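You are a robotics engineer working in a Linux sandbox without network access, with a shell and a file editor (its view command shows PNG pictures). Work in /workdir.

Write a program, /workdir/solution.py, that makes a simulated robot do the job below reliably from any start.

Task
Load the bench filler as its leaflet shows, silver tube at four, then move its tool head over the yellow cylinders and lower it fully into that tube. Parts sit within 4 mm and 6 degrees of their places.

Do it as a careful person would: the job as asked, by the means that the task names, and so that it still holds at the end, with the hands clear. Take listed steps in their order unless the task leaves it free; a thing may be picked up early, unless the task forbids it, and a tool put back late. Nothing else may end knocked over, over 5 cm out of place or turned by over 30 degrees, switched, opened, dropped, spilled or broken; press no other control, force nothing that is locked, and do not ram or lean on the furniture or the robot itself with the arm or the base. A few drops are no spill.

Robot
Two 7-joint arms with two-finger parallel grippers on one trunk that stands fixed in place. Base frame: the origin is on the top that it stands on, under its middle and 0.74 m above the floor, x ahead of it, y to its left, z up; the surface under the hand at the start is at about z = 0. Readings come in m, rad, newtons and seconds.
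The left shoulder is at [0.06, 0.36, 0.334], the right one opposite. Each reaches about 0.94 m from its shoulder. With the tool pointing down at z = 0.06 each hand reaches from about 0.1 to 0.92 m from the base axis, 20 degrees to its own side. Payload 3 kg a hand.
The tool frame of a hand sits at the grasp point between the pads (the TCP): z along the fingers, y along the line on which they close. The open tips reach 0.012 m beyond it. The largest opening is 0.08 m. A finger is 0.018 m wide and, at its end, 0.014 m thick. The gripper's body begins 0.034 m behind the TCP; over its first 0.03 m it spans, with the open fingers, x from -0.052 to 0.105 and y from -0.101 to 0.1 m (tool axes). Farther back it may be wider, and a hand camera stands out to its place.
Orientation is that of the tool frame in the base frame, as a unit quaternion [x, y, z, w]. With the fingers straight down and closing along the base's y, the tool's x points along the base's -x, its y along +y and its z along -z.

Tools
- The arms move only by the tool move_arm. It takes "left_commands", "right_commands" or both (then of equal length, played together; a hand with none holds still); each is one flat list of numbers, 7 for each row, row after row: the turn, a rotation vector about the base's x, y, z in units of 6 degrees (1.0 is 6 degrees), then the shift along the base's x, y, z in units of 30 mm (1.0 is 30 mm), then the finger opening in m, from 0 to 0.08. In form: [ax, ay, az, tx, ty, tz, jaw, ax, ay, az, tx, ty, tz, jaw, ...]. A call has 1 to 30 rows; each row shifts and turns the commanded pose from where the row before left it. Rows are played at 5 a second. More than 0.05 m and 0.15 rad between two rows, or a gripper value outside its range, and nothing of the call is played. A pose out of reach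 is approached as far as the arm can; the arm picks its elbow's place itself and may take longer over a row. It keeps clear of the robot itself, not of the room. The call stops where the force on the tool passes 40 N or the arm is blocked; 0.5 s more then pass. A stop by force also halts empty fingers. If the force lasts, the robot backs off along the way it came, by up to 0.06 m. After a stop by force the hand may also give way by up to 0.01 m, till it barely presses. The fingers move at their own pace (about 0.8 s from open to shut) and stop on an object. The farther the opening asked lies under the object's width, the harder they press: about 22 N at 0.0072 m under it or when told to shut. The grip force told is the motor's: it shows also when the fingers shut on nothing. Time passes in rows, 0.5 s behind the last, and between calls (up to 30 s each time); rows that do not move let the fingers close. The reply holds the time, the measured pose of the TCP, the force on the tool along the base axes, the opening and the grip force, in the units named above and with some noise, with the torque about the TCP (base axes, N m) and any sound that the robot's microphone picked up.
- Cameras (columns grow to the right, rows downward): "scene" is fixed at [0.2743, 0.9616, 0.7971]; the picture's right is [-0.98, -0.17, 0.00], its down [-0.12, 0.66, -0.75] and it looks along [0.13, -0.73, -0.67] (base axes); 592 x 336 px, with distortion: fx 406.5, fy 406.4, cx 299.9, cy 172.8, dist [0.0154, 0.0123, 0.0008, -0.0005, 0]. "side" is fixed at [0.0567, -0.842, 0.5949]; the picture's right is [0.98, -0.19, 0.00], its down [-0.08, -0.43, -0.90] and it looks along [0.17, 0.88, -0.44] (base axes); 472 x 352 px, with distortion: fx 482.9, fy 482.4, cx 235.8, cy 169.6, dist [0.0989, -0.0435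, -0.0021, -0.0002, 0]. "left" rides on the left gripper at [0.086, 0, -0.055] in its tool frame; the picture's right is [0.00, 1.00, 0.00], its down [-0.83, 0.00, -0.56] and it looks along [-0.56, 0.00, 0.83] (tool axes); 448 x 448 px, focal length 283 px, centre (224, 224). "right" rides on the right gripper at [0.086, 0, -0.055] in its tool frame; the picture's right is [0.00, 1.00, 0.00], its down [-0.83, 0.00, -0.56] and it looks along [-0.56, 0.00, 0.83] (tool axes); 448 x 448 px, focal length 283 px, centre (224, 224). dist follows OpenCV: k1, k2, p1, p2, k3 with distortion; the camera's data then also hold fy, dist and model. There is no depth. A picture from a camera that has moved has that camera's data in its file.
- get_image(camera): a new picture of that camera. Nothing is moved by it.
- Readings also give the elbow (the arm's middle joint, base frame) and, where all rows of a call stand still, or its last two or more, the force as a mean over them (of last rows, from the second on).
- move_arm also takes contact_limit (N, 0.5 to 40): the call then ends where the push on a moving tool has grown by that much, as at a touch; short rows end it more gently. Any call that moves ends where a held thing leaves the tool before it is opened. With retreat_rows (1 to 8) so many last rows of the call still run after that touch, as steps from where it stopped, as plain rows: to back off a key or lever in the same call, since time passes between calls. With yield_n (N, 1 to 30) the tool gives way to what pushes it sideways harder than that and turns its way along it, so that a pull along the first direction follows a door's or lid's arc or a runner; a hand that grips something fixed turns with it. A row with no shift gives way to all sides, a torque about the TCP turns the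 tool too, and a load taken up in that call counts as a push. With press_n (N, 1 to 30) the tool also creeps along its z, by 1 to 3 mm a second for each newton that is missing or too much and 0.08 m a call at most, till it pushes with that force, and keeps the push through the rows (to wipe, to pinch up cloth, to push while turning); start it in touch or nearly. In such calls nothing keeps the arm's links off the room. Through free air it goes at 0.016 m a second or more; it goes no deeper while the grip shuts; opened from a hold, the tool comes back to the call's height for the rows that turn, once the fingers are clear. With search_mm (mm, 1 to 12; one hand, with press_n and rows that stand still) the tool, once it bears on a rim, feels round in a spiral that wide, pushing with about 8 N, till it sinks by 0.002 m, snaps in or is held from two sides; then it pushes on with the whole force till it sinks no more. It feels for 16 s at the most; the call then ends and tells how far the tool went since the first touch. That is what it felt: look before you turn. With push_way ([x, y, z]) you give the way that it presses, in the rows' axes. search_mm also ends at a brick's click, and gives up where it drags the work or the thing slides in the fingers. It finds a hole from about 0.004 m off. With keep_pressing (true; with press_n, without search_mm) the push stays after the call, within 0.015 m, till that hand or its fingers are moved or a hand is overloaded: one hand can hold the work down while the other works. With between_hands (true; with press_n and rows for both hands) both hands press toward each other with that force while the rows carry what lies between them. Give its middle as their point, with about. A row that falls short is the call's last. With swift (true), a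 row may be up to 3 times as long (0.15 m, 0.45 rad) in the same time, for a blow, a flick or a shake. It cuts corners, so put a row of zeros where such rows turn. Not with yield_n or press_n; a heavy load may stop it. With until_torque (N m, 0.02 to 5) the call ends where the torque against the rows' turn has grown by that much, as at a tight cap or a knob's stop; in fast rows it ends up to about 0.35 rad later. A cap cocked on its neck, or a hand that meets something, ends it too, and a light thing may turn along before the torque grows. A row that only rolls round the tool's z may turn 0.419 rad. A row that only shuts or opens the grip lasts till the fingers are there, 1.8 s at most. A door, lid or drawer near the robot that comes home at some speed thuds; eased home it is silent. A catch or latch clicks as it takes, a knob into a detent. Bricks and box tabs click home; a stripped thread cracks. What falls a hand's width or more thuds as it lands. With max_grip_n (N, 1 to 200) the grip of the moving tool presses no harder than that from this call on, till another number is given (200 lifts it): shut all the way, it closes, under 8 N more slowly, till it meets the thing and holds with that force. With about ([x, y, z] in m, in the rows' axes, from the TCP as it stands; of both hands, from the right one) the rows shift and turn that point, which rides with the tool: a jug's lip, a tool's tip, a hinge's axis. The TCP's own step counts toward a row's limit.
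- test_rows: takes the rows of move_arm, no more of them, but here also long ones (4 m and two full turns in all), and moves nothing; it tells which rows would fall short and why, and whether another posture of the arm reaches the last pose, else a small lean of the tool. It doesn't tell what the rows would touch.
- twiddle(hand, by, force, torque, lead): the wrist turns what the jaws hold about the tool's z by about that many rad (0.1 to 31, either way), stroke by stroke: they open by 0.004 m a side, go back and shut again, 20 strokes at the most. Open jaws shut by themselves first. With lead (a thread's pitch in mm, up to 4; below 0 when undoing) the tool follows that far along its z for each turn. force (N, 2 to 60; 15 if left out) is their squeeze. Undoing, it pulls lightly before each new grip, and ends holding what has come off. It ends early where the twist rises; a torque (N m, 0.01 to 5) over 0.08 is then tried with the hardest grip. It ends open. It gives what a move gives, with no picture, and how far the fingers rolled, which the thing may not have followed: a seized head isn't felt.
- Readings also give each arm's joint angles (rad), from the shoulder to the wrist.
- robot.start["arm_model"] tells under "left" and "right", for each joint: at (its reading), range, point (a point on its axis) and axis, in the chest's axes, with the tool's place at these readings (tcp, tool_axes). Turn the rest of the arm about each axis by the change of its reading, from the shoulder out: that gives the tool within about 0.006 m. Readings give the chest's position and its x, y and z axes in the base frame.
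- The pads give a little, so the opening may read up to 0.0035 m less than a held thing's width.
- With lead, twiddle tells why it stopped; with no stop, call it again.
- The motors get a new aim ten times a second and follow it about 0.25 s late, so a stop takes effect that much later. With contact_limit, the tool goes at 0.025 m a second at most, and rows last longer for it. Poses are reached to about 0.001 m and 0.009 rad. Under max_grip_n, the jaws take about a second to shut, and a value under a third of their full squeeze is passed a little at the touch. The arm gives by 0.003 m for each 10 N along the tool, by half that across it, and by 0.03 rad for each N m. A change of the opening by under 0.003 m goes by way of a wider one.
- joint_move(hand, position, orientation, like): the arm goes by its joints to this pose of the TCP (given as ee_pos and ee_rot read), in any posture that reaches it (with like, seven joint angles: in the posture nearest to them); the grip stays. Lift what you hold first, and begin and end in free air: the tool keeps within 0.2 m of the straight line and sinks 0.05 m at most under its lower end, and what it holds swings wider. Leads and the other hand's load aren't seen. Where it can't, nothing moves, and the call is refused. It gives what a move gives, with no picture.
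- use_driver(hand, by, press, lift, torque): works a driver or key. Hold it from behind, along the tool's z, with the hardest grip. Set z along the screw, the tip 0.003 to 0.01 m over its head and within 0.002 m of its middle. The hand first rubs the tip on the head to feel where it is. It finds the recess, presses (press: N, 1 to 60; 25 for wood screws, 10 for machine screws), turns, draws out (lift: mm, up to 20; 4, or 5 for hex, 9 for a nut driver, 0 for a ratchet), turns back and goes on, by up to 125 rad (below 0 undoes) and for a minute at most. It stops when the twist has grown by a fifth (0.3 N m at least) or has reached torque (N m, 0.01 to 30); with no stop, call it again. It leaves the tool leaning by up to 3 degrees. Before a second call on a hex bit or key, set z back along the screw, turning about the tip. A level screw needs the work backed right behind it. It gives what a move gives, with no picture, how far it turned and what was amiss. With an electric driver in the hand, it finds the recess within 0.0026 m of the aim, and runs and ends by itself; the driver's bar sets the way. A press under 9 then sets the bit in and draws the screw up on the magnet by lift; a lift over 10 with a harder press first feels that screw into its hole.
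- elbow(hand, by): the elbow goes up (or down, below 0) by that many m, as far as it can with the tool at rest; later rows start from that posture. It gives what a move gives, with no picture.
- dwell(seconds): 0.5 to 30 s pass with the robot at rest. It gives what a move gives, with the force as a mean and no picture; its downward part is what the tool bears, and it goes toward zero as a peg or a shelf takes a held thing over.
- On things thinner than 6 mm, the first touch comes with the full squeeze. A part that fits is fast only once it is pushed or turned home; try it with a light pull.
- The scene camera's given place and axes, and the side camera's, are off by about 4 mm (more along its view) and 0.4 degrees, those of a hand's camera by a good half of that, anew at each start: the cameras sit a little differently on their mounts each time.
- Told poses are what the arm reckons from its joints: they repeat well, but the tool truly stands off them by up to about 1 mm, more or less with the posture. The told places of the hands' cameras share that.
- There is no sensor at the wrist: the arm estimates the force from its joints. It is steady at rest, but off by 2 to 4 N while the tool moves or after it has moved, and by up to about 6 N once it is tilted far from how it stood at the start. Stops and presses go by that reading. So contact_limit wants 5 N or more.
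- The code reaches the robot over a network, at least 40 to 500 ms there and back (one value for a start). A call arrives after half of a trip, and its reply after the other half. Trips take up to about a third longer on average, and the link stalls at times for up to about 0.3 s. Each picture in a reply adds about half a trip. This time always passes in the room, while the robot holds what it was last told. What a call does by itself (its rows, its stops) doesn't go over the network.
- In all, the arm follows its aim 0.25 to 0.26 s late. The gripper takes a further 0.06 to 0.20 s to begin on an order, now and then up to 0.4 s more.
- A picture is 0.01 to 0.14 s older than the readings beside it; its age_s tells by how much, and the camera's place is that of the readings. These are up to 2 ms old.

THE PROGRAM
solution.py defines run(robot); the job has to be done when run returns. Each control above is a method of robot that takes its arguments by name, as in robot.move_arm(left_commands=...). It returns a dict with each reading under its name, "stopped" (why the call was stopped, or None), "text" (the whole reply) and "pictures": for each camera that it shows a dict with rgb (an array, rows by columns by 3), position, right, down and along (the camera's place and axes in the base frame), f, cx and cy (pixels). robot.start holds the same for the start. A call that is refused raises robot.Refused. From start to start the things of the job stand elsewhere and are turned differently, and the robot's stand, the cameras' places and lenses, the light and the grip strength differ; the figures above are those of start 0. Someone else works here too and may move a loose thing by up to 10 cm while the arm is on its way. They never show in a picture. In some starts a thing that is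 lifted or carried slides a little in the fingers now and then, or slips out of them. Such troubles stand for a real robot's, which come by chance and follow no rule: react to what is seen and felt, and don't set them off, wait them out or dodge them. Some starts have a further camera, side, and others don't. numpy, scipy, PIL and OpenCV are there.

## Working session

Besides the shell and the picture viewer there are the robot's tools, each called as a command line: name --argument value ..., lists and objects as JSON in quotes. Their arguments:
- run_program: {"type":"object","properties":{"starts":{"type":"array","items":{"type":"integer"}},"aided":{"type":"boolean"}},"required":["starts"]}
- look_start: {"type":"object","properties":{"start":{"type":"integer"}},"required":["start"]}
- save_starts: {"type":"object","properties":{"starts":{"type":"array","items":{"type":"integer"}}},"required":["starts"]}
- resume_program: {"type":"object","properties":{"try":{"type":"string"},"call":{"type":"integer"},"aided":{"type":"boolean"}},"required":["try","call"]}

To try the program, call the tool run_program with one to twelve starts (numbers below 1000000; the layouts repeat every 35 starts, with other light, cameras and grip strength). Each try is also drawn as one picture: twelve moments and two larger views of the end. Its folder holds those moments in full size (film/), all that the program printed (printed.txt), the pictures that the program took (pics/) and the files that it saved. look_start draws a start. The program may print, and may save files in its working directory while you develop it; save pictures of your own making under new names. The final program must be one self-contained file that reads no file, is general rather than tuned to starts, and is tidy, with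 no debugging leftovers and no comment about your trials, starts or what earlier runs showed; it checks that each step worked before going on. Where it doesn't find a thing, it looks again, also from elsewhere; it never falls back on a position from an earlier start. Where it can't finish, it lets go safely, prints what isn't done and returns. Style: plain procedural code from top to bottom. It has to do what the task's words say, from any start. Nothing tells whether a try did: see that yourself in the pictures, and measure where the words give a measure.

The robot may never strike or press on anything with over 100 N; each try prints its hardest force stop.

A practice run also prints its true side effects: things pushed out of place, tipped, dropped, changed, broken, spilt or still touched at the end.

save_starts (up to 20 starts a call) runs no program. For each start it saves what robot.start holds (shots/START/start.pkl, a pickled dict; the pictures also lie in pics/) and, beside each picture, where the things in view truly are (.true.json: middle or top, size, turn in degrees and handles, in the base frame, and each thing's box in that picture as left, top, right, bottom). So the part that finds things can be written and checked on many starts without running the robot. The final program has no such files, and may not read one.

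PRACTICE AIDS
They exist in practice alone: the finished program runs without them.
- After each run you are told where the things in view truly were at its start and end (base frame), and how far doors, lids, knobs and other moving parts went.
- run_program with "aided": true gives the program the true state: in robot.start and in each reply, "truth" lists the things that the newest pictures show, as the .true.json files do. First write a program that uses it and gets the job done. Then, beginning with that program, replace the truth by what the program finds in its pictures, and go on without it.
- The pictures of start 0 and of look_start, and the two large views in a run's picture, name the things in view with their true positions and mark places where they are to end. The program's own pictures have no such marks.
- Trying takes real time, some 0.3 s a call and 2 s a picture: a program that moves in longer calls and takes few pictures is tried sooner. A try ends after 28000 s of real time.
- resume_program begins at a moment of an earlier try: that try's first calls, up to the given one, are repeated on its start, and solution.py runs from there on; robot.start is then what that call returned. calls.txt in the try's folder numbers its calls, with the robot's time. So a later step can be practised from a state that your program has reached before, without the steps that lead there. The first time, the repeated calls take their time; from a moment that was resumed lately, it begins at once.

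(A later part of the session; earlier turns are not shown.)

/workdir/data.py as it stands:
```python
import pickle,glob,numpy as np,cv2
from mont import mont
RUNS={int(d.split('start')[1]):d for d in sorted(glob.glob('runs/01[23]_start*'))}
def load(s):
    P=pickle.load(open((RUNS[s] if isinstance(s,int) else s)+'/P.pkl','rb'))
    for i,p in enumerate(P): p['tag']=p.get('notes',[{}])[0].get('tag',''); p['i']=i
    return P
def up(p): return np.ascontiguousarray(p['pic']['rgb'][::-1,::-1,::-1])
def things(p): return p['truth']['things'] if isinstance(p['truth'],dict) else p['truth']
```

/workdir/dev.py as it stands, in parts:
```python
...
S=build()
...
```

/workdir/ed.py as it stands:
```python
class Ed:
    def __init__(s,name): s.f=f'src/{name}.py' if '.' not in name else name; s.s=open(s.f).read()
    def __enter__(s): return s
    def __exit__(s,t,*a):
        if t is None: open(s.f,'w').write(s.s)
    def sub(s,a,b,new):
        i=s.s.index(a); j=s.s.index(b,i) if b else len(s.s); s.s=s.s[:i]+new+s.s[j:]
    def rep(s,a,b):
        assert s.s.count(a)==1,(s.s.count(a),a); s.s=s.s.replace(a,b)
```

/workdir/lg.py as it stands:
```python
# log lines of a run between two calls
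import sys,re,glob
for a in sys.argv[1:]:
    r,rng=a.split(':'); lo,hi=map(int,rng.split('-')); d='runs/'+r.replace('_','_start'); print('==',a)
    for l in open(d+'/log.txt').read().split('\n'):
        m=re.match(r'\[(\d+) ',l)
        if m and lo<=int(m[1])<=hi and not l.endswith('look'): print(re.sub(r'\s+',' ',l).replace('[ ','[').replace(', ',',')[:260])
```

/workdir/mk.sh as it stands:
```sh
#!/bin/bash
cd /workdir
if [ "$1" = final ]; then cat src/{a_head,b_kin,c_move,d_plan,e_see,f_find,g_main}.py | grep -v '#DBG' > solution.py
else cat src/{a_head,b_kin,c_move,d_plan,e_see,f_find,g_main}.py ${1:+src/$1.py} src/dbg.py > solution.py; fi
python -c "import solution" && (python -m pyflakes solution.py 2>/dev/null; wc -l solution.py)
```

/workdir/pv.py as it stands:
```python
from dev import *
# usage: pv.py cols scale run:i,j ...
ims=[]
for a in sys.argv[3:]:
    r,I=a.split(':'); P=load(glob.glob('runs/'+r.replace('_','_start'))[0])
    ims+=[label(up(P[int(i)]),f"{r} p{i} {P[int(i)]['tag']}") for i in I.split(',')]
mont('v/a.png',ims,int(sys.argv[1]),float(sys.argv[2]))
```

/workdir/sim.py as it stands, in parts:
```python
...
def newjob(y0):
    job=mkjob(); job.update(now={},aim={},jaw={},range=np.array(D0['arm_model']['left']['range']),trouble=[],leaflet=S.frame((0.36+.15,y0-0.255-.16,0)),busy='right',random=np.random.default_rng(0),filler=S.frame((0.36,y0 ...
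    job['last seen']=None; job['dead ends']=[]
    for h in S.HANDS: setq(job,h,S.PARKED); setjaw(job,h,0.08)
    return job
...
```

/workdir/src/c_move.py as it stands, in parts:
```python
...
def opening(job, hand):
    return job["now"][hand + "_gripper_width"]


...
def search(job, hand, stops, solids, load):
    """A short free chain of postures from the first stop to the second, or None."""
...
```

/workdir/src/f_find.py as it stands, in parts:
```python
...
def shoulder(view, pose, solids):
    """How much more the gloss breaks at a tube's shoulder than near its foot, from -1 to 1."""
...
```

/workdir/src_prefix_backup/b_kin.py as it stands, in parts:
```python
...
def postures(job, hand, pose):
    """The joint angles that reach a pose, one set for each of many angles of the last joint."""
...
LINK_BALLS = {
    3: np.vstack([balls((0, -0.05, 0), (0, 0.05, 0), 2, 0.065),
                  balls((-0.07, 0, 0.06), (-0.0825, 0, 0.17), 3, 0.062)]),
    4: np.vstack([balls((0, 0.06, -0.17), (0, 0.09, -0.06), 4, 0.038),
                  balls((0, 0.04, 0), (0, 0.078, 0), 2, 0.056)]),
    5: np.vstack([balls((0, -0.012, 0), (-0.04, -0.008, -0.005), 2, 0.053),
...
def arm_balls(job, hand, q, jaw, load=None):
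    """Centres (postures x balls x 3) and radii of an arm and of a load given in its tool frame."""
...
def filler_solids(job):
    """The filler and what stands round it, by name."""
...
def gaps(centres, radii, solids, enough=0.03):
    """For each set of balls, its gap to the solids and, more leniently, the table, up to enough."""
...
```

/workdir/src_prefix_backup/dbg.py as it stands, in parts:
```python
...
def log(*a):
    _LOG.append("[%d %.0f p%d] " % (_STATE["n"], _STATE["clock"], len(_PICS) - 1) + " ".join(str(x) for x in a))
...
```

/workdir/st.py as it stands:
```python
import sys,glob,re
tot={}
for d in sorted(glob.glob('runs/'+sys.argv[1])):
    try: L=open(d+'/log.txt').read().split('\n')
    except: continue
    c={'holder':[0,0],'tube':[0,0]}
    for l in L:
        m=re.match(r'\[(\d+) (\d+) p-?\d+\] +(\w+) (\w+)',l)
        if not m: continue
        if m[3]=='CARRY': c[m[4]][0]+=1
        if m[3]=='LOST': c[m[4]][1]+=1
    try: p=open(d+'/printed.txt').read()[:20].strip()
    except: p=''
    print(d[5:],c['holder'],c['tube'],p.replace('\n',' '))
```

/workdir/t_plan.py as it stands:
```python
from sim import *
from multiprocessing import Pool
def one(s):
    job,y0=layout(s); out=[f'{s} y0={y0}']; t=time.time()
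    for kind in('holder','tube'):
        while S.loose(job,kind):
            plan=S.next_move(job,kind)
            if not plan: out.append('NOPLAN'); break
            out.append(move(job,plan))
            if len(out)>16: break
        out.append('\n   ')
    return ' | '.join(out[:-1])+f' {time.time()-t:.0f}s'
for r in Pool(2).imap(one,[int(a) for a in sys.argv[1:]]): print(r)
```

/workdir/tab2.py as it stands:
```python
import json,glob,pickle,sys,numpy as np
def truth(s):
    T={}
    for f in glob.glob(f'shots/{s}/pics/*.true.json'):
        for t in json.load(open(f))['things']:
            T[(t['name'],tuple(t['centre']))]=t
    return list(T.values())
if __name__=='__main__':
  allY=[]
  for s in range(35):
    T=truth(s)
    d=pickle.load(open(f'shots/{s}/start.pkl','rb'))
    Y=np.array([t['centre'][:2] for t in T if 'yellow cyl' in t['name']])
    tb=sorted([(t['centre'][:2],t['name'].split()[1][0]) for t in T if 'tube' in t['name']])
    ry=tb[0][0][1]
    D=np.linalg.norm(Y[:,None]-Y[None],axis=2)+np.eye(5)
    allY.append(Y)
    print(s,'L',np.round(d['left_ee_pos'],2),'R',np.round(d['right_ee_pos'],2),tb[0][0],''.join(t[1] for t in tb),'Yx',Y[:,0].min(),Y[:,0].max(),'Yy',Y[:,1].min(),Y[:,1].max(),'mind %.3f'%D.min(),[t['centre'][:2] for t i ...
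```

```bash
cd /workdir && python lg.py 029_10:330-400 | grep -v " jm " | cut -c1-200 | tail -42; python pv.py 4 0.8 029_10:75,76,77,78
```

```text
[338 648 p69] TEXT move_arm stopped in row 16 (left hand): the force on the tool changed by as much as was asked; the commanded pose now lies on the row's line,as far along as the tool got ["stopped i
[339 650 p69] TEXT move_arm stopped in row 6 (left hand): the force on the tool changed by as much as was asked; the commanded pose now lies on the row's line,as far along as the tool got ["stopped in
[341 653 p69] forget tube 29 [0.1425 0.183 0.013 ]
[363 693 p74] locate tube 3 lying 0.61 true [0.036,0.224,0.013] err [1.5 -20.2 0. ] tilt 90.0/90 yaw 0.0
[363 693 p74] locate tube 3 lying 0.62 true [0.036,0.224,0.013] err [1.5 -19.9 0. ] tilt 90.0/90 yaw 0.0
[363 693 p74] locate tube 3 lying 0.61 true [0.036,0.224,0.013] err [1.5 -21.2 0. ] tilt 90.0/90 yaw 0.0
[363 693 p74] locate tube 3 lying 0.62 true [0.036,0.224,0.013] err [1.5 -20.1 0. ] tilt 90.0/90 yaw 0.0
[363 693 p74] locate tube 3 lying 0.63 true [0.036,0.224,0.013] err [1.5 -19.1 0. ] tilt 90.0/90 yaw 0.0
[363 693 p74] locate tube 3 lying 0.61 true [0.036,0.224,0.013] err [1.5 -21. 0. ] tilt 90.0/90 yaw 0.0
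[363 693 p74] locate tube 3 lying 0.42 true [0.036,0.224,0.013] err [1.5 -24. 0. ] tilt 90.0/90 yaw 0.0
[363 693 p74] locate tube 3 lying 0.61 true [0.036,0.224,0.013] err [1.5 -20.1 0. ] tilt 90.0/90 yaw 0.0
[363 693 p74] locate tube 3 lying 0.61 true [0.036,0.224,0.013] err [1.5 -21.2 0. ] tilt 90.0/90 yaw 0.0
[363 693 p74] locate tube 3 lying 0.62 true [0.036,0.224,0.013] err [1.5 -19.7 0. ] tilt 90.0/90 yaw 0.0
[363 693 p74] locate tube 3 lying 0.63 true [0.036,0.224,0.013] err [1.5 -17.6 0. ] tilt 90.0/90 yaw 0.0
[363 693 p74] locate tube 3 lying 0.61 true [0.036,0.224,0.013] err [1.5 -20.6 0. ] tilt 90.0/90 yaw 0.0
[363 693 p74] locate tube 2 lying 0.49 true [0.036,0.224,0.013] err [1.2 24.4 0. ] tilt 90.0/90 yaw 0.0
[363 693 p74] locate tube 2 lying 0.49 true [0.036,0.224,0.013] err [1.2 24.4 0. ] tilt 90.0/90 yaw 0.0
[363 693 p74] locate tube 2 lying 0.58 true [0.036,0.224,0.013] err [1.5 -0.7 0. ] tilt 90.0/90 yaw 0.0
[363 693 p74] locate tube 2 lying 0.77 true [0.036,0.224,0.013] err [1.5 -16.4 0. ] tilt 90.0/90 yaw 0.0
[363 693 p74] locate tube 2 lying 0.77 true [0.036,0.224,0.013] err [1.6 -16.5 0. ] tilt 90.0/90 yaw 0.0
[363 693 p74] locate tube 2 lying 0.72 true [0.036,0.224,0.013] err [1.6 -20.2 0. ] tilt 90.0/90 yaw 0.0
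[363 693 p74] FOUND 35 lying 2 0.77 shine 0.53 False [0.0376 0.2075 0.013 ]
[363 693 p74] CARRY tube 35 right cost 3.76 [0.0378 0.163 0.017 ] [-0. -0. -1.] to [0.3603 0.0923 0.028 ] [0.45 0.78 1.14 2.23 -1.03 0.84 0.71]
[370 710 p75] locate tube 3 lying 0.57 true [0.036,0.224,0.013] err [0.7 -20.2 0. ] tilt 90.0/90 yaw 0.0
[370 710 p75] adjust [-1. -3.7 0. ] [0. -0. -0.2]
[372 716 p75] forget tube 35 [0.0367 0.2038 0.013 ]
[373 717 p75] put plan cost 1.51 [1.05 0.36 0.32 2.36 -1.82 1.57 -0.46]
[377 723 p76] held share 0.89 change [57. 0.2 12.8] [-0.1 -35.5 0.1] true [0.394,0.091,0.161] err [-10.3 2. 12.1] tilt 35.2/143 yaw 0.0
[377 723 p76] target share 0.60 [-0.2 0.8 -0. ] [0.3602 0.0931 0.028 ]
[377 723 p76] put plan cost 0.58 [0.84 0.62 0.44 1.59 -0.69 1.87 -0.41]
[382 732 p77] held share 0.83 change [0.2 0. -1.1] [-0. 0. -0.1] true [0.358,0.091,0.155] err [2.7 1.8 14.3] tilt 0.1/178 yaw 0.0
[382 732 p77] target share 0.32 [0.1 0.2 -0. ] [0.3604 0.0925 0.028 ]
[386 735 p78] held share 0.87 change [-0. -0. -0.1] [-0. -0. 0.] true [0.359,0.092,0.143] err [2. 1.5 14.4] tilt 0.3/177 yaw 0.0
[386 735 p78] target share 0.44 [0.1 0.3 -0. ] [0.3604 0.0926 0.028 ]
[389 738 p79] held share 0.87 change [0. -0. -0.1] [-0. -0. -0.] true [0.359,0.092,0.143] err [2. 1.7 14.4] tilt 0.3/177 yaw 0.0
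[389 738 p79] target share 0.48 [0.1 0.3 -0. ] [0.3604 0.0927 0.028 ]
[392 741 p80] held share 0.87 change [-0. -0. 0.] [-0. 0. -0.] true [0.359,0.092,0.143] err [2. 1.6 14.4] tilt 0.3/177 yaw 0.0
[392 741 p80] target share 0.45 [0.1 0.3 -0. ] [0.3604 0.0926 0.028 ]
[395 744 p81] held share 0.85 change [-0. -0. 0.] [0. 0. -0.] true [0.359,0.092,0.143] err [2. 1.7 14.4] tilt 0.3/177 yaw 0.0
[395 744 p81] target share 0.41 [0.1 0.3 -0. ] [0.3604 0.0926 0.028 ]
[398 746 p82] held share 0.86 change [-0. -0. -0.] [0. 0. -0.] true [0.359,0.092,0.143] err [2. 1.7 14.4] tilt 0.3/177 yaw 0.0
[398 746 p82] target share 0.45 [0.1 0.3 -0. ] [0.3604 0.0926 0.028 ]
```

View /workdir/v/a.png

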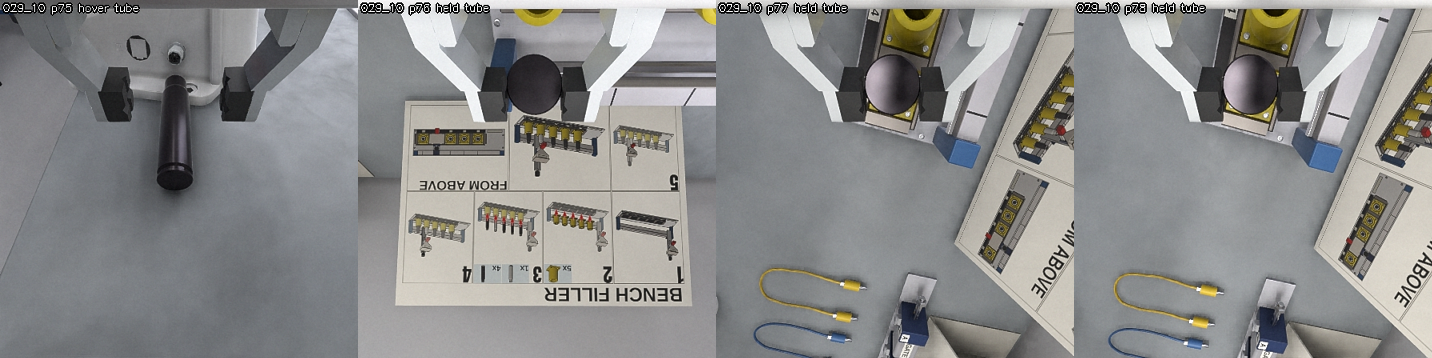

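```bash
cd /workdir && python lg.py 029_4:262-274 029_10:899-924 029_10:775-790 | grep -v "locate tube . .* 0.[3-6]" | cut -c1-210; grep -n "FOUND" runs/029_start3/log.txt | tail -3;  python pv.py 4 0.8 029_4:56,57 029_10:184,185
```

```text
== 029_4:262-274
[262 411 p56] jm left [0.3884 0.5551 0.3624] qerr 0.014 [-0.688,-0.283,0.227,2.255,-0.134,1.557,-0.452]
[264 412 p57] locate tube 4 lying 0.98 true [0.316,0.454,0.019] err [-0.1 -0.3 0. ] tilt 90.0/90 yaw 0.0
[264 412 p57] FOUND 11 lying 4 0.98 shine 0.52 False [0.3159 0.4537 0.019 ]
[264 412 p57] CARRY tube 11 left cost 3.27 [0.2724 0.4527 0.023 ] [-0.01 0.26 -0.97] to [0.2877 0.115 0.0132] [1.29 0.67 -1.74 2.91 -2.05 -0.48 -1.44]
[266 431 p57] jm left [0.501 0.5845 0.2355] qerr 0.053 [1.199,0.206,-1.831,2.454,-1.962,-0.103,-1.379]
[267 433 p57] jm left [0.2724 0.4527 0.108 ] qerr 0.061 [1.302,0.627,-1.745,2.896,-2.115,-0.445,-1.379]
[270 436 p58] adjust [-0. -0. 0.] [-0. 0. -0.]
[271 438 p58] TEXT move_arm stopped in row 5 (left hand): the arm was blocked (arm near the robot's body); the commanded pose is now the measured one ["stopped in row 5 (left hand): the arm was blocked (arm nea
[272 439 p58] TEXT move_arm stopped in row 5 (left hand): the arm was blocked (arm near the robot's body); the commanded pose is now the measured one ["stopped in row 5 (left hand): the arm was blocked (arm nea
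[272 439 p58] NOT GRIPPED 0.0416 [-0.0012 -0.0013 -0.0466]
[272 439 p58] forget tube 11 [0.3159 0.4537 0.019 ]
== 029_10:899-924
[899 2037 p184] jm left [0.5177 0.3935 0.4927] qerr 0.012 [-0.548,-0.616,0.485,2.332,-0.105,0.96,1.101]
[900 2039 p184] jm left [0.5814 0.3496 0.3837] qerr 0.032 [0.314,-0.347,-0.264,2.484,-0.934,0.508,0.279]
[901 2043 p184] jm left [0.2763 0.2558 0.1243] qerr 0.028 [2.157,0.197,-1.876,2.782,-2.611,-0.374,-1.375]
[901 2043 p184] REFUSED joint_move it found no way there; nothing moved
[901 2043 p184] refused left [2.16,0.2,-1.88,2.78,-2.61,-0.37,-1.38] [2.1,0.2,-1.74,2.88,-2.53,-0.35,-1.32]
[902 2044 p184] jm left [0.2489 0.2539 0.1122] qerr 0.008 [2.122,0.197,-1.801,2.833,-2.573,-0.36,-1.34]
[902 2044 p184] REFUSED joint_move it found no way there; nothing moved
[902 2044 p184] refused left [2.12,0.2,-1.8,2.83,-2.57,-0.36,-1.34] [2.1,0.2,-1.74,2.88,-2.53,-0.35,-1.32]
[903 2045 p184] jm left [0.2349 0.2536 0.1066] qerr 0.011 [2.121,0.201,-1.777,2.861,-2.552,-0.351,-1.325]
[903 2045 p184] REFUSED joint_move it found no way there; nothing moved
[903 2045 p184] refused left [2.12,0.2,-1.78,2.86,-2.55,-0.35,-1.32] [2.1,0.2,-1.74,2.88,-2.53,-0.35,-1.32]
[903 2045 p184] REFUSED joint_move it found no way there; nothing moved
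[903 2045 p184] refused left [2.12,0.2,-1.78,2.86,-2.55,-0.35,-1.32] [2.11,0.2,-1.76,2.87,-2.54,-0.35,-1.32]
[904 2046 p184] jm left [0.2312 0.2538 0.1051] qerr 0.004 [2.117,0.201,-1.768,2.866,-2.548,-0.351,-1.319]
[904 2046 p184] REFUSED joint_move it found no way there; nothing moved
[904 2046 p184] refused left [2.12,0.2,-1.77,2.87,-2.55,-0.35,-1.32] [2.11,0.2,-1.76,2.87,-2.54,-0.35,-1.32]
[904 2046 p184] CARRY tube 91 left cost 3.11 [0.221 0.254 0.017] [-0. -0. -1.] to [0.2301 0.164 -0. ] [-0.38 0.11 1.1 2.84 2.77 -0.27 0. ]
[904 2046 p184] REFUSED joint_move it found no way there; nothing moved
[904 2046 p184] refused left [2.12,0.2,-1.77,2.87,-2.55,-0.35,-1.32] [1.42,0.05,-1.25,2.9,-2.12,-0.48,-0.8]
[905 2056 p184] jm left [0.2184 0.2233 0.1069] qerr 0.051 [1.731,0.108,-1.459,2.875,-2.368,-0.403,-1.009]
[905 2056 p184] REFUSED joint_move it found no way there; nothing moved
[905 2056 p184] refused left [1.73,0.11,-1.46,2.88,-2.37,-0.4,-1.01] [1.42,0.05,-1.25,2.9,-2.12,-0.48,-0.8]
[905 2056 p184] REFUSED joint_move it found no way there; nothing moved
[905 2056 p184] refused left [1.73,0.11,-1.46,2.88,-2.37,-0.4,-1.01] [1.58,0.08,-1.35,2.89,-2.24,-0.44,-0.91]
[906 2057 p184] jm left [0.2192 0.214 0.1104] qerr 0.043 [1.67,0.11,-1.433,2.889,-2.267,-0.433,-1.0]
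[906 2057 p184] REFUSED joint_move it found no way there; nothing moved
[906 2057 p184] refused left [1.67,0.11,-1.43,2.89,-2.27,-0.43,-1.0] [1.58,0.08,-1.35,2.89,-2.24,-0.44,-0.91]
[906 2057 p184] REFUSED joint_move it found no way there; nothing moved
[906 2057 p184] refused left [1.67,0.11,-1.43,2.89,-2.27,-0.43,-1.0] [1.62,0.09,-1.39,2.89,-2.26,-0.44,-0.95]
[906 2057 p184] CARRY tube 91 left cost 4.00 [0.221 0.254 0.017] [-0.2 0.37 -0.91] to [0.2307 -0.076 0.0002] [-1.32 0.79 1.65 3. -1.12 1.2 0.41]
[907 2070 p184] jm left [0.5787 0.2482 0.2998] qerr 0.011 [0.993,-0.194,-0.721,2.442,-1.122,0.607,-0.478]
[908 2072 p184] jm left [0.4285 0.2432 0.5533] qerr 0.014 [0.293,-0.501,0.01,2.0,0.005,1.639,0.058]
[909 2074 p184] jm left [0.4338 0.3085 0.2142] qerr 0.004 [-0.543,0.112,0.862,2.304,-0.398,1.487,0.141]
[910 2077 p184] jm left [0.3721 0.2617 0.1653] qerr 0.013 [-1.388,0.712,1.721,2.608,-0.792,1.325,0.223]
[910 2077 p184] REFUSED joint_move it found no way there; nothing moved
[910 2077 p184] refused left [-1.39,0.71,1.72,2.61,-0.79,1.32,0.22] [-1.32,0.79,1.65,3.0,-1.12,1.2,0.41]
[911 2078 p184] jm left [0.3014 0.2567 0.1193] qerr 0.016 [-1.354,0.733,1.688,2.805,-0.949,1.246,0.316]
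[911 2078 p184] REFUSED joint_move it found no way there; nothing moved
[911 2078 p184] refused left [-1.35,0.73,1.69,2.8,-0.95,1.25,0.32] [-1.32,0.79,1.65,3.0,-1.12,1.2,0.41]
[911 2078 p184] REFUSED joint_move it found no way there; nothing moved
[911 2078 p184] refused left [-1.35,0.73,1.69,2.8,-0.95,1.25,0.32] [-1.34,0.76,1.67,2.9,-1.03,1.22,0.36]
[912 2079 p184] jm left [0.2824 0.2554 0.1096] qerr 0.020 [-1.347,0.726,1.688,2.857,-0.981,1.218,0.337]
[912 2079 p184] REFUSED joint_move it found no way there; nothing moved
[912 2079 p184] refused left [-1.35,0.73,1.69,2.86,-0.98,1.22,0.34] [-1.34,0.76,1.67,2.9,-1.03,1.22,0.36]
[912 2079 p184] REFUSED joint_move it found no way there; nothing moved
[912 2079 p184] refused left [-1.35,0.73,1.69,2.86,-0.98,1.22,0.34] [-1.34,0.74,1.68,2.88,-1.01,1.22,0.35]
[912 2079 p184] CARRY tube 91 left cost 4.21 [0.221 0.254 0.017] [-0. -0. -1.] to [0.2301 0.164 -0. ] [-0.38 0.11 1.1 2.84 2.77 -0.27 0. ]
[913 2092 p184] jm left [0.3178 0.2155 0.1316] qerr 0.014 [-1.147,0.695,1.609,2.663,-0.777,1.276,0.325]
[914 2095 p184] jm left [0.2872 0.244 0.1788] qerr 0.039 [-0.407,-0.791,0.915,2.962,0.841,1.173,0.475]
[915 2097 p184] jm left [0.4196 0.1696 0.1839] qerr 0.038 [-0.262,-0.278,0.888,2.784,1.756,0.33,0.358]
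[916 2099 p184] jm left [0.2846 0.2156 0.1152] qerr 0.047 [-0.229,0.213,0.983,2.616,2.644,-0.483,0.29]
[917 2100 p184] jm left [0.221 0.254 0.087] qerr 0.026 [-0.391,0.11,1.127,2.845,2.752,-0.267,0.026]
[920 2102 p185] locate tube 5 lying 0.76 true [0.19,0.312,0.013] err [10.2 -18.9 0. ] tilt 90.0/90 yaw 0.0
[920 2102 p185] adjust [0.4 -0.1 0. ] [-0. 0. 0.4]
[921 2106 p185] TEXT move_arm stopped in row 12 (left hand): the force on the tool passed its limit at 40 N (the readings are from after the stop); the commanded pose is now the measured one ['stopped in row 12
[922 2107 p185] TEXT move_arm stopped in row 2 (left hand): the force on the tool changed by as much as was asked; the commanded pose now lies on the row's line,as far along as the tool got ["stopped in row 2 (
[922 2107 p185] NOT GRIPPED 0.042 [0.0002 0.0001 -0.0209]
[922 2107 p185] forget tube 91 [0.2002 0.2931 0.013 ]
[923 2109 p185] TEXT move_arm None ["left hand out of reach,approached as far as the arm can: row 4 (row 4: the arm would meet the robot's body; short by 0.004 m and 0.0 rad)"]
== 029_10:775-790
[776 1660 p160] locate tube 4 lying 0.88 true [0.19,0.312,0.013] err [0.5 -1. 0. ] tilt 90.0/90 yaw 0.0
[776 1660 p160] FOUND 65 lying 4 0.88 shine 0.57 False [0.1905 0.311 0.013 ]
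[776 1660 p160] FOUND 66 lying 4 0.68 shine 1.11 True [0.3812 0.532 0.019 ]
[776 1660 p160] CARRY tube 65 left cost 3.95 [0.211 0.2726 0.017 ] [-0. 0. -1.] to [0.2593 -0.0057 0.0131] [2.39 0.11 -2.01 2.9 -2.8 -0.31 -1.04]
[778 1687 p160] jm left [0.5025 0.4372 0.3065] qerr 0.006 [-1.087,-0.56,0.916,2.534,0.466,0.845,1.995]
[779 1691 p160] jm left [0.5008 0.2688 0.2224] qerr 0.052 [0.599,-0.216,-0.497,2.719,-1.159,0.257,0.475]
[779 1691 p160] REFUSED joint_move it found no way there; nothing moved
[779 1691 p160] refused left [0.6,-0.22,-0.5,2.72,-1.16,0.26,0.48] [2.39,0.11,-2.01,2.9,-2.8,-0.31,-1.04]
[780 1693 p160] jm left [0.349 0.1903 0.1174] qerr 0.061 [1.44,-0.04,-1.194,2.805,-1.991,-0.03,-0.258]
[780 1693 p160] REFUSED joint_move it found no way there; nothing moved
[780 1693 p160] refused left [1.44,-0.04,-1.19,2.8,-1.99,-0.03,-0.26] [2.39,0.11,-2.01,2.9,-2.8,-0.31,-1.04]
[781 1695 p160] jm left [0.2657 0.2161 0.0957] qerr 0.468 [1.496,0.021,-1.136,2.824,-2.555,-0.164,-0.442]
[781 1695 p160] REFUSED joint_move it found no way there; nothing moved
[781 1695 p160] refused left [1.5,0.02,-1.14,2.82,-2.56,-0.16,-0.44] [2.39,0.11,-2.01,2.9,-2.8,-0.31,-1.04]
[781 1695 p160] REFUSED joint_move it found no way there; nothing moved
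[781 1695 p160] refused left [1.5,0.02,-1.14,2.82,-2.56,-0.16,-0.44] [1.94,0.07,-1.57,2.86,-2.68,-0.24,-0.74]
[782 1696 p160] CARRY tube 65 left cost 4.72 [0.211 0.2726 0.017 ] [-0. 0. -1.] to [0.2018 -0.0058 0.0131] [-1.2 0.19 1.96 2.94 2.56 -0.33 0.24]
[783 1704 p160] jm left [0.2415 0.2129 0.1174] qerr 0.029 [1.595,-0.035,-1.321,2.829,-2.539,-0.326,-0.648]
[784 1708 p160] jm left [0.4346 0.042 0.1977] qerr 0.129 [0.85,0.063,-0.232,2.777,-0.278,-0.391,-0.239]
[785 1712 p160] jm left [0.3258 0.1923 0.126 ] qerr 0.034 [-0.106,0.145,1.082,2.73,2.049,-0.449,0.106]
[785 1712 p160] REFUSED joint_move it found no way there; nothing moved
[785 1712 p160] refused left [-0.11,0.14,1.08,2.73,2.05,-0.45,0.11] [-1.2,0.19,1.96,2.94,2.56,-0.33,0.24]
[786 1714 p160] jm left [0.2658 0.2437 0.1069] qerr 0.008 [-0.646,0.161,1.515,2.834,2.309,-0.382,0.169]
[786 1714 p160] REFUSED joint_move it found no way there; nothing moved
[786 1714 p160] refused left [-0.65,0.16,1.52,2.83,2.31,-0.38,0.17] [-1.2,0.19,1.96,2.94,2.56,-0.33,0.24]
[787 1715 p160] jm left [0.2373 0.2604 0.1029] qerr 0.032 [-0.929,0.19,1.751,2.892,2.403,-0.36,0.237]
[787 1715 p160] REFUSED joint_move it found no way there; nothing moved
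[787 1715 p160] refused left [-0.93,0.19,1.75,2.89,2.4,-0.36,0.24] [-1.2,0.19,1.96,2.94,2.56,-0.33,0.24]
[787 1715 p160] REFUSED joint_move it found no way there; nothing moved
[787 1715 p160] refused left [-0.93,0.19,1.75,2.89,2.4,-0.36,0.24] [-1.06,0.19,1.86,2.91,2.48,-0.34,0.24]
[787 1715 p160] REFUSED joint_move it found no way there; nothing moved
[787 1715 p160] refused left [-0.93,0.19,1.75,2.89,2.4,-0.36,0.24] [-1.0,0.19,1.8,2.9,2.44,-0.35,0.24]
[787 1715 p160] CARRY tube 6 left cost 1.30 [0.4134 0.6197 0.1066] [0.35 -0.35 -0.87] to [0.36 0.2443 0.0279] [-0.57 -0.06 -0.2 2.56 0.76 0.79 1. ]
[788 1730 p160] jm left [0.2884 0.2064 0.1298] qerr 0.024 [-1.037,0.185,1.957,2.808,2.244,-0.374,0.045]
[789 1733 p160] jm left [0.5686 0.1786 0.2857] qerr 0.030 [-0.675,-0.154,0.949,2.405,1.115,0.628,0.429]
[790 1736 p160] jm left [0.4198 0.5009 0.5533] qerr 0.003 [-0.377,-0.499,0.003,2.0,0.002,1.639,0.808]
785:[716 1606 p150]   FOUND 40 lying 1 0.63 shine 0.63 False [0.7113 0.5752 0.013 ]
815:[736 1649 p156]   FOUND 41 seated 4 0.90 shine 0.47 False [0.3589 0.4474 0.0855]
847:[753 1692 p161]   FOUND 42 free 1 0.53 shine 0.65 False [0.6847 0.5562 0.0544]
```

View /workdir/v/a.png

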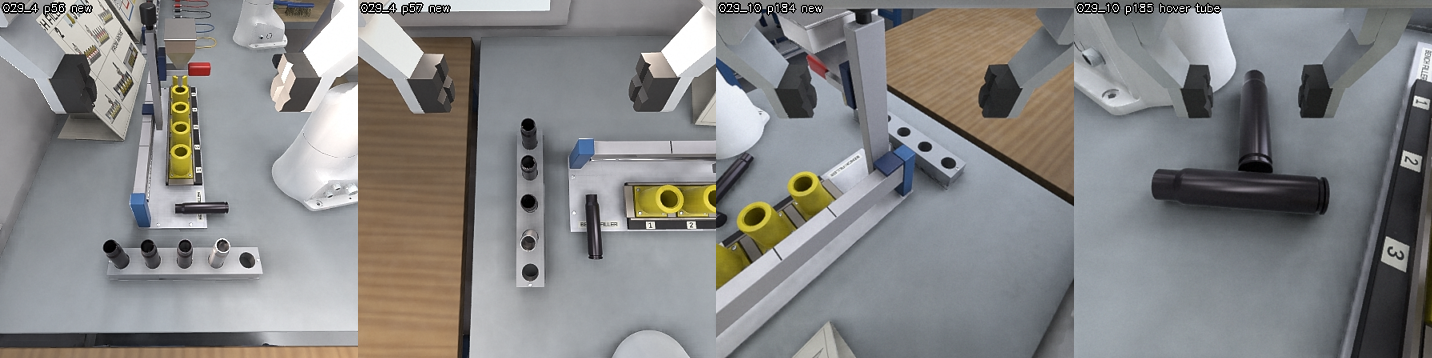

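```bash
cd /workdir && cat > t64.py <<'EOF'
from sim import *
import re,ast
job=newjob(.45); acc=[]; ref=[]
for d in sorted(glob.glob('runs/0[23]*')):
    try: L=open(d+'/log.txt').read().split('\n')
    except: continue
    for l in L:
        m=re.search(r' jm (\w+) .* qerr \S+ (\[.*\])',l)
        if m:
            try: acc.append(ast.literal_eval(m[2]))
            except: pass
        m=re.search(r' refused (\w+) (\[.*?\]) (\[.*\])',l)
        if m:
            a,b=np.array(ast.literal_eval(m[2])),np.array(ast.literal_eval(m[3]))
            if np.abs(a-b).max()<0.12: ref.append(b)
acc=np.array(acc); ref=np.array(ref); print(acc.shape,ref.shape)
def info(Q):
    c,r=S.arm_balls(job,'right',Q,0.04); c=c-job['shoulder']['right']; return np.hypot(c[...,0],c[...,1])-r,c[...,2]+.334,c
d,z,c=info(ref)
for q,dd,zz,cc in zip(ref,d,z,c):
    k=np.argsort(dd[2:]+10*(zz[2:]>.45))[:3]+2; print(q,[(int(i),round(dd[i],3).item(),round(zz[i],2).item(),int(np.degrees((np.arctan2(cc[i,1],cc[i,0])-q[0]+np.pi)%(2*np.pi)-np.pi))) for i in k])
d,z,c=info(acc); d=d+10*(z>.45); d[:,:2]=9; print('accepted')
for n in np.argsort(d.min(1))[:30]:
    q,dd,zz,cc=acc[n],d[n],z[n],c[n]; k=np.argsort(dd)[:3]; print(q.round(2),[(int(i),round(dd[i],3).item(),round(zz[i],2).item(),int(np.degrees((np.arctan2(cc[i,1],cc[i,0])-q[0]+np.pi)%(2*np.pi)-np.pi))) for i in k])
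EOF
python t64.py
```

```text
(6697, 7) (30, 7)
[-2.02  0.27  1.83  2.94  2.36 -0.38  0.63] [(72, 0.132, 0.15, 82), (73, 0.132, 0.17, 82), (70, 0.135, 0.22, 110)]
[-2.02  0.27  1.83  2.94  2.36 -0.38  0.63] [(72, 0.132, 0.15, 82), (73, 0.132, 0.17, 82), (70, 0.135, 0.22, 110)]
[-2.01  0.27  1.8   2.92  2.37 -0.39  0.64] [(73, 0.138, 0.17, 82), (72, 0.138, 0.15, 82), (70, 0.143, 0.22, 108)]
[-2.02  0.27  1.83  2.94  2.36 -0.38  0.63] [(72, 0.132, 0.15, 82), (73, 0.132, 0.17, 82), (70, 0.135, 0.22, 110)]
[-2.01  0.27  1.8   2.92  2.37 -0.39  0.64] [(73, 0.138, 0.17, 82), (72, 0.138, 0.15, 82), (70, 0.143, 0.22, 108)]
[-2.    0.26  1.79  2.92  2.37 -0.39  0.64] [(72, 0.137, 0.15, 80), (73, 0.137, 0.17, 81), (70, 0.143, 0.22, 107)]
[-2.    0.26  1.79  2.91  2.37 -0.39  0.64] [(73, 0.142, 0.17, 81), (72, 0.142, 0.15, 81), (70, 0.147, 0.22, 107)]
[-2.    0.26  1.79  2.91  2.37 -0.39  0.64] [(73, 0.142, 0.17, 81), (72, 0.142, 0.15, 81), (70, 0.147, 0.22, 107)]
[-2.06  0.9   1.48  2.88 -0.92  1.44  0.61] [(77, 0.118, 0.2, 97), (7, 0.141, 0.39, 85), (8, 0.144, 0.37, 96)]
[-0.25 -1.06  1.36  2.87 -2.57 -0.01 -2.49] [(16, 0.138, 0.33, 91), (15, 0.146, 0.32, 84), (8, 0.149, 0.44, 75)]
[-0.25 -1.06  1.36  2.87 -2.57 -0.01 -2.49] [(16, 0.138, 0.33, 91), (15, 0.146, 0.32, 84), (8, 0.149, 0.44, 75)]
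[-0.23 -1.08  1.37  2.87 -2.56 -0.03 -2.49] [(16, 0.139, 0.33, 92), (7, 0.142, 0.45, 88), (15, 0.146, 0.31, 85)]
[-0.21  0.89  1.37  2.9  -0.83  1.13  0.63] [(77, 0.127, 0.18, 111), (7, 0.145, 0.37, 83), (8, 0.147, 0.36, 93)]
[-1.81  0.69  1.64  2.88 -1.08  1.28  0.78] [(6, 0.127, 0.42, 84), (7, 0.128, 0.4, 93), (5, 0.132, 0.45, 75)]
[-1.81  0.69  1.64  2.88 -1.08  1.28  0.78] [(6, 0.127, 0.42, 84), (7, 0.128, 0.4, 93), (5, 0.132, 0.45, 75)]
[-1.    0.19  1.8   2.9   2.44 -0.35  0.24] [(70, 0.126, 0.22, 104), (56, 0.13, 0.18, 110), (47, 0.13, 0.16, 109)]
[ 2.1   0.2  -1.74  2.88 -2.53 -0.35 -1.32] [(70, 0.137, 0.22, -67), (73, 0.144, 0.17, -93), (72, 0.144, 0.15, -93)]
[ 2.1   0.2  -1.74  2.88 -2.53 -0.35 -1.32] [(70, 0.137, 0.22, -67), (73, 0.144, 0.17, -93), (72, 0.144, 0.15, -93)]
[ 2.11  0.2  -1.76  2.87 -2.54 -0.35 -1.32] [(70, 0.139, 0.22, -69), (56, 0.147, 0.19, -64), (47, 0.147, 0.17, -65)]
[ 2.11  0.2  -1.76  2.87 -2.54 -0.35 -1.32] [(70, 0.139, 0.22, -69), (56, 0.147, 0.19, -64), (47, 0.147, 0.17, -65)]
[ 1.58  0.08 -1.35  2.89 -2.24 -0.44 -0.91] [(6, 0.139, 0.41, -89), (7, 0.142, 0.38, -92), (8, 0.145, 0.34, -94)]
[ 1.62  0.09 -1.39  2.89 -2.26 -0.44 -0.95] [(6, 0.14, 0.42, -91), (7, 0.143, 0.38, -94), (8, 0.147, 0.34, -97)]
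[-1.34  0.76  1.67  2.9  -1.03  1.22  0.36] [(7, 0.122, 0.4, 94), (6, 0.123, 0.43, 84), (8, 0.128, 0.38, 105)]
[-1.34  0.76  1.67  2.9  -1.03  1.22  0.36] [(7, 0.122, 0.4, 94), (6, 0.123, 0.43, 84), (8, 0.128, 0.38, 105)]
[-1.34  0.74  1.68  2.88 -1.01  1.22  0.35] [(6, 0.127, 0.43, 85), (7, 0.128, 0.41, 95), (8, 0.134, 0.38, 105)]
[-1.47  0.28  1.8   2.93  2.35 -0.38  1.66] [(55, 0.131, 0.16, 63), (64, 0.131, 0.18, 63), (31, 0.133, 0.15, 60)]
[-1.47  0.28  1.8   2.93  2.35 -0.38  1.66] [(55, 0.131, 0.16, 63), (64, 0.131, 0.18, 63), (31, 0.133, 0.15, 60)]
[-1.49  0.27  1.83  2.92  2.36 -0.38  1.68] [(64, 0.132, 0.19, 65), (55, 0.133, 0.17, 65), (65, 0.134, 0.21, 63)]
[-0.75  0.11  1.46  2.88  2.65 -0.26  0.31] [(73, 0.136, 0.16, 66), (72, 0.136, 0.14, 66), (16, 0.138, 0.35, 72)]
[-0.75  0.11  1.46  2.88  2.65 -0.26  0.31] [(73, 0.136, 0.16, 66), (72, 0.136, 0.14, 66), (16, 0.138, 0.35, 72)]
accepted
[ 0.32 -0.18 -0.27  2.99 -1.44  0.24 -1.17] [(6, 0.082, 0.43, -12), (7, 0.084, 0.39, -11), (8, 0.087, 0.35, -10)]
[-0.02 -0.17  0.08  2.99 -1.43  0.18 -1.15] [(6, 0.082, 0.43, 10), (7, 0.085, 0.39, 10), (8, 0.087, 0.35, 10)]
[-0.3  -0.15  0.03  2.97 -1.72  0.08 -1.17] [(6, 0.089, 0.43, -2), (7, 0.091, 0.39, -3), (8, 0.094, 0.35, -4)]
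[-0.27 -0.15 -0.    2.97 -1.72  0.08 -1.18] [(6, 0.089, 0.43, -4), (7, 0.091, 0.39, -5), (8, 0.094, 0.35, -6)]
[-0.3  -0.15  0.03  2.96 -1.74  0.08 -1.15] [(6, 0.09, 0.43, -3), (7, 0.093, 0.39, -4), (8, 0.095, 0.35, -5)]
[-0.32 -0.15  0.06  2.96 -1.75  0.08 -1.14] [(6, 0.09, 0.43, -1), (7, 0.093, 0.39, -2), (8, 0.096, 0.35, -3)]
[-0.12 -1.17  0.17  2.78  0.24  1.67 -0.33] [(77, 0.091, 0.45, 15), (52, 0.177, 0.44, 24), (51, 0.177, 0.44, 19)]
[-0.78 -1.3   0.3   3.01  0.61  1.58  1.07] [(56, 0.096, 0.38, 32), (47, 0.097, 0.36, 35), (17, 0.1, 0.35, 34)]
[-0.08 -0.96  0.    2.95 -0.03  1.5  -0.07] [(77, 0.099, 0.37, -4), (76, 0.134, 0.37, -3), (75, 0.15, 0.37, -2)]
[ 0.7  -1.22 -0.73  2.91 -0.51  1.7   0.54] [(77, 0.1, 0.37, -49), (76, 0.135, 0.37, -47), (75, 0.151, 0.37, -46)]
[-0.07 -0.95 -0.01  2.95 -0.04  1.5  -0.07] [(77, 0.101, 0.37, -5), (76, 0.135, 0.37, -4), (75, 0.151, 0.37, -3)]
[-0.02 -1.15 -0.36  2.79 -0.25  1.7   0.11] [(77, 0.102, 0.44, -39), (76, 0.134, 0.44, -35), (75, 0.149, 0.45, -32)]
[-0.42 -1.23  0.14  3.01  0.3   1.43 -2.  ] [(55, 0.102, 0.37, 9), (65, 0.102, 0.41, 5), (64, 0.103, 0.39, 7)]
[-0.42 -1.15  0.01  2.99  0.34  1.46  1.08] [(32, 0.105, 0.35, 10), (47, 0.106, 0.37, 5), (56, 0.108, 0.38, 2)]
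[-0.07 -1.04 -0.02  3.   -0.03  1.36 -0.07] [(77, 0.105, 0.35, -5), (76, 0.14, 0.36, -4), (75, 0.155, 0.36, -3)]
[-0.37 -1.08 -0.15  2.98  0.34  1.47  1.07] [(32, 0.105, 0.35, 5), (47, 0.107, 0.36, 0), (56, 0.111, 0.38, -4)]
[-2.17  0.58  0.9   2.9  -2.21 -0.16  0.8 ] [(10, 0.106, 0.2, 50), (8, 0.124, 0.26, 38), (7, 0.138, 0.29, 36)]
[-0.37 -1.08 -0.15  2.98  0.34  1.47  1.07] [(32, 0.106, 0.35, 5), (47, 0.108, 0.36, 0), (56, 0.112, 0.38, -4)]
[-1.02 -1.29  0.58  3.    0.76  1.69  0.62] [(32, 0.106, 0.32, 45), (47, 0.107, 0.33, 40), (56, 0.109, 0.35, 37)]
[ 1.03 -1.01  0.46  2.8   0.23  1.73 -0.38] [(77, 0.107, 0.42, 30), (76, 0.142, 0.42, 30), (75, 0.158, 0.42, 30)]
[-0.72 -1.07  0.16  2.95  0.55  1.6   0.83] [(32, 0.107, 0.35, 24), (47, 0.108, 0.36, 18), (56, 0.113, 0.38, 14)]
[-0.71 -1.06  0.16  2.95  0.54  1.6   0.83] [(32, 0.107, 0.35, 24), (47, 0.109, 0.36, 18), (56, 0.113, 0.38, 14)]
[ 1.04 -1.    0.46  2.8   0.23  1.72 -0.37] [(77, 0.107, 0.42, 30), (76, 0.142, 0.42, 30), (75, 0.158, 0.42, 30)]
[ 1.03 -1.    0.46  2.8   0.23  1.72 -0.38] [(77, 0.107, 0.42, 30), (76, 0.142, 0.42, 30), (75, 0.159, 0.42, 30)]
[-0.38 -1.07 -0.14  2.97  0.35  1.47  1.06] [(32, 0.107, 0.35, 5), (47, 0.109, 0.36, 0), (17, 0.113, 0.34, -2)]
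[ 1.03 -1.    0.46  2.8   0.23  1.72 -0.38] [(77, 0.107, 0.42, 30), (76, 0.142, 0.42, 30), (75, 0.159, 0.42, 30)]
[ 1.03 -1.    0.47  2.79  0.24  1.73 -0.38] [(77, 0.107, 0.42, 30), (76, 0.142, 0.42, 30), (75, 0.159, 0.42, 30)]
[ 1.03 -1.    0.47  2.79  0.23  1.73 -0.38] [(77, 0.107, 0.42, 30), (76, 0.143, 0.42, 30), (75, 0.159, 0.42, 30)]
[ 1.03 -1.    0.46  2.79  0.23  1.73 -0.38] [(77, 0.108, 0.42, 30), (76, 0.143, 0.42, 30), (75, 0.159, 0.42, 30)]
[-0.38 -1.07 -0.14  2.97  0.34  1.47  1.06] [(32, 0.108, 0.35, 5), (47, 0.109, 0.36, 0), (17, 0.114, 0.34, -2)]
```

```bash
cd /workdir && cat > p9.py <<'EOF'
from ed import Ed
with Ed('b_kin') as e:
    e.rep('''def strain(job, q):''','''def room_to_bend(q):
    """How much farther the elbow can bend before the forearm meets a side of the shoulder."""
    return 2.86 + 0.3 * np.cos(q[..., 2]) ** 2 - q[..., 3]


def strain(job, q):''')
    e.rep("(q[..., 3] > 0.65), cost","(q[..., 3] > 0.65) & (room_to_bend(q) > 0), cost")
    e.rep('''def clearance(job''','''def forearm_gap(job, hand, track):
    """The least gap between the forearm and the filler in any of the postures."""
    centres, radii = arm_balls(job, hand, track, 0)
    count = len(LINK_BALLS[3]) + len(LINK_BALLS[4])
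    solids = [] if job["filler"] is None else filler_solids(job).values()
    return gaps(centres[:, :count], radii[:count], solids, 0.1).min()


def clearance(job''')
with Ed('c_move') as e:
    e.rep('''    """The posture straight above q, as far between two heights as there is room, or None."""
''','''    """The posture straight above q, as far between two heights as there is room, or None.

    The more the joints turn on the way, the less sure is the forearm's place.
    """
''')
    e.rep('''for s in (0.5, 1)])
    if track is None:''','''for s in (0, 0.33, 0.67, 1)])
    if track is None or forearm_gap(job, hand, track) < 0.004 + 0.04 * np.abs(track[-1] - q).max():''')
    e.rep('''    jaw = max(job["jaw"][hand], opening(job, hand))
    centres, radii = arm_balls(job, hand, np.linspace(a, b, 7), jaw, load)''','''    if room_to_bend(np.linspace(a, b, 9)).min() < min(room_to_bend(a), room_to_bend(b), 0) - 0.01:
        return False
    jaw = max(job["jaw"][hand], opening(job, hand))
    centres, radii = arm_balls(job, hand, np.linspace(a, b, 7), jaw, load)''')
EOF
python p9.py; python st.py '02[2-9]*' | tr '\n' ';'; echo; OMP_NUM_THREADS=1 timeout 500 python t_plan.py 0 1 3 10 19 27 2>&1 | cut -c1-420
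```

```text
022_start15 [6, 0] [6, 1] Done: the filler is;022_start16 [6, 0] [5, 0] Done: the filler is;022_start17 [6, 1] [9, 2] Done: the filler is;022_start18 [5, 0] [6, 1] Not done: setting th;022_start19 [5, 0] [7, 3] Not done: setting th;022_start2 [6, 0] [6, 1] Done: the filler is;022_start20 [6, 0] [10, 4] Not done: setting th;022_start21 [5, 0] [5, 2] Not done: setting th;022_start22 [6, 1] [5, 0] Done: the filler is;022_start5 [7, 2] [7, 2] Not done: setting th;023_start17 [5, 0] [6, 2] Not done: setting th;023_start18 [6, 0] [5, 0] Done: the filler is;023_start23 [5, 0] [5, 0] Done: the filler is;023_start24 [5, 0] [4, 2] Not done: setting th;024_start3 [0, 0] [0, 0] Not done: probe;025_start25 [5, 0] [19, 5] Not done: setting th;025_start26 [5, 0] [17, 6] Not done: setting th;025_start27 [5, 0] [12, 6] Not done: setting th;026_start28 [5, 0] [0, 0] Done: the filler is;026_start29 [5, 0] [0, 0] Done: the filler is;027_start30 [4, 0] [0, 0] Not done: setting th;027_start31 [15, 0] [5, 0] Done: the filler is;027_start32 [5, 0] [5, 0] Done: the filler is;027_start33 [7, 0] [6, 1] Done: the filler is;028_start0 [5, 0] [14, 6] Not done: setting th;028_start17 [5, 0] [41, 6] Not done: setting th;028_start30 [5, 0] [10, 5] Not done: setting th;028_start31 [5, 0] [15, 5] ~~~~~^^^^^^^^^^^^^^^;028_start5 [5, 0] [9, 5] Not done: setting th;028_start6 [5, 0] [12, 5] ~~~~~^^^^^^^^^^^^^^^;029_start1 [6, 0] [19, 7] Done: the filler is;029_start10 [5, 0] [15, 5] nt_move(;029_start3 [5, 0] [12, 5] Not done: setting th;029_start4 [5, 0] [16, 6] Done: the filler is;029_start8 [6, 1] [16, 8] ^^^^^^^^   File "sol;029_start9 [5, 0] [9, 5] nt_move(;
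0 y0=0.4 | r1.4(77,-30) 0s GEN n2 z7 L35 | r1.5(53,-20) 0s GEN n2 z7 L42 | r1.1(122,-20) 0s GEN n2 z9 L45 | l2.4(-96,10) 0s GEN n1 z7 L33 | l0.8(-163,0) 0s GEN n1 z7 L26 | 
    | l2.9(-150,30) 2s n5 z21 L74 | l2.0(45,-20) 4s n5 z21 L64 | l1.2(-45,0) 1s n4 z21 L54 | l1.4(135,-30) 3s n5 z19 L60 | l1.7(-150,20) 6s n4 z24 L60 30s
1 y0=0.45 | r1.5(79,-20) 0s GEN n1 z7 L32 | r1.2(159,-20) 0s GEN n2 z7 L36 | r1.3(110,-20) 0s GEN n1 z7 L33 | r1.6(49,-30) 0s GEN n2 z8 L35 | r0.8(-44,0) 0s GEN n2 z7 L26 | 
    | l2.1(45,-20) 4s n5 z18 L72 | l1.4(135,-30) 3s n4 z21 L63 | l1.4(120,-30) 3s n5 z21 L58 | l1.3(135,-30) 3s n5 z21 L57 | l1.8(-150,20) 9s n4 z28 L65 36s
3 y0=0.55 | l3.5(126,-20) 0s GEN n3 z7 L55 | l2.2(-168,-20) 0s GEN n2 z10 L46 | l2.0(174,-20) 0s GEN n2 z6 L48 | l1.6(-146,-10) 0s GEN n2 z7 L32 | r3.0(113,30) 0s GEN n2 z9 L31 | 
    | l1.1(-30,0) 6s n3 z18 L61 | l1.1(135,-20) 6s n5 z18 L60 | l1.1(135,-30) 5s n5 z21 L59 | l1.1(120,-20) 6s n5 z19 L59 | l2.0(-15,-30) 11s n4 z25 L59 53s
10 y0=0.5 | l3.5(15,-20) 0s GEN n2 z9 L50 | r1.8(137,-20) 0s GEN n1 z7 L32 | r0.9(-142,-20) 0s GEN n2 z14 L41 | r1.2(98,-20) 0s GEN n2 z7 L30 | l1.4(4,0) 0s GEN n1 z7 L31 | 
    | l0.9(45,-10) 6s n5 z18 L72 | l1.0(-30,0) 5s n3 z21 L58 | l1.2(135,-30) 4s n5 z21 L58 | l1.2(135,-30) 4s n5 z21 L57 | l2.0(0,-30) 9s n4 z25 L59 41s
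19 y0=0.45 | r1.6(111,-20) 0s GEN n2 z7 L37 | r2.1(-25,-10) 0s GEN n3 z8 L45 | r1.5(-174,-20) 0s GEN n1 z7 L30 | r1.3(74,-20) 0s GEN n1 z7 L29 | l1.5(156,0) 0s GEN n1 z7 L29 | 
    | l1.5(45,-20) 5s n5 z18 L72 | l1.4(135,-30) 4s n4 z21 L63 | l1.4(120,-30) 3s n5 z21 L58 | l1.3(135,-30) 4s n5 z21 L57 | l1.8(-150,20) 10s n4 z28 L65 40s
27 y0=0.35 | r1.9(-158,-20) 0s GEN n3 z10 L53 | r1.6(58,-30) 0s GEN n2 z7 L38 | l2.1(116,-10) 0s GEN n1 z7 L35 | l1.2(144,-20) 0s GEN n2 z7 L29 | l2.1(-118,20) 0s GEN n2 z12 L32 | 
    | l1.7(45,-10) 3s n5 z19 L78 | l1.2(60,-30) 4s n5 z19 L64 | l2.2(45,-30) 3s n4 z21 L55 | l1.4(120,-30) 3s n4 z20 L60 | l1.5(-150,20) 4s n4 z24 L60 32s
```

```bash
cd /workdir && ./mk.sh && python tr.py 027_start31 holder | cut -c1-900
```

```text
2290 solution.py
== runs/027_start31 y0=0.45 Cr2[-2,-25,6]>[0,15] Cr1[-12,-29,6]>[0,8] Cr1[6,-38,6]>[0,0] Cr2[-9,-40,6]>[0,-8] Cr4[8,-24,6]>[0,-15] FORCE@136 NOT GRIPPED@144 Cl4[8,-24,6]>[0,-15] FORCE@154 Cl5[8,-24,6]>[0,-15] NOT GRIPPED@162 NOT GRIPPED@181 Cr5[8,-25,6]>[0,-15] NOT GRIPPED@197 FORCE@199 FORCE@200 Cr4[8,-25,6]>[0,-15] FORCE@208 NOT GRIPPED@216 Cr5[8,-25,6]>[0,-15] NOT GRIPPED@231 Cl3[8,-25,6]>[-2,-30] Cl1[-2,-30,6]>[0,-15] slid@469 (2 looks) Done: th
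```

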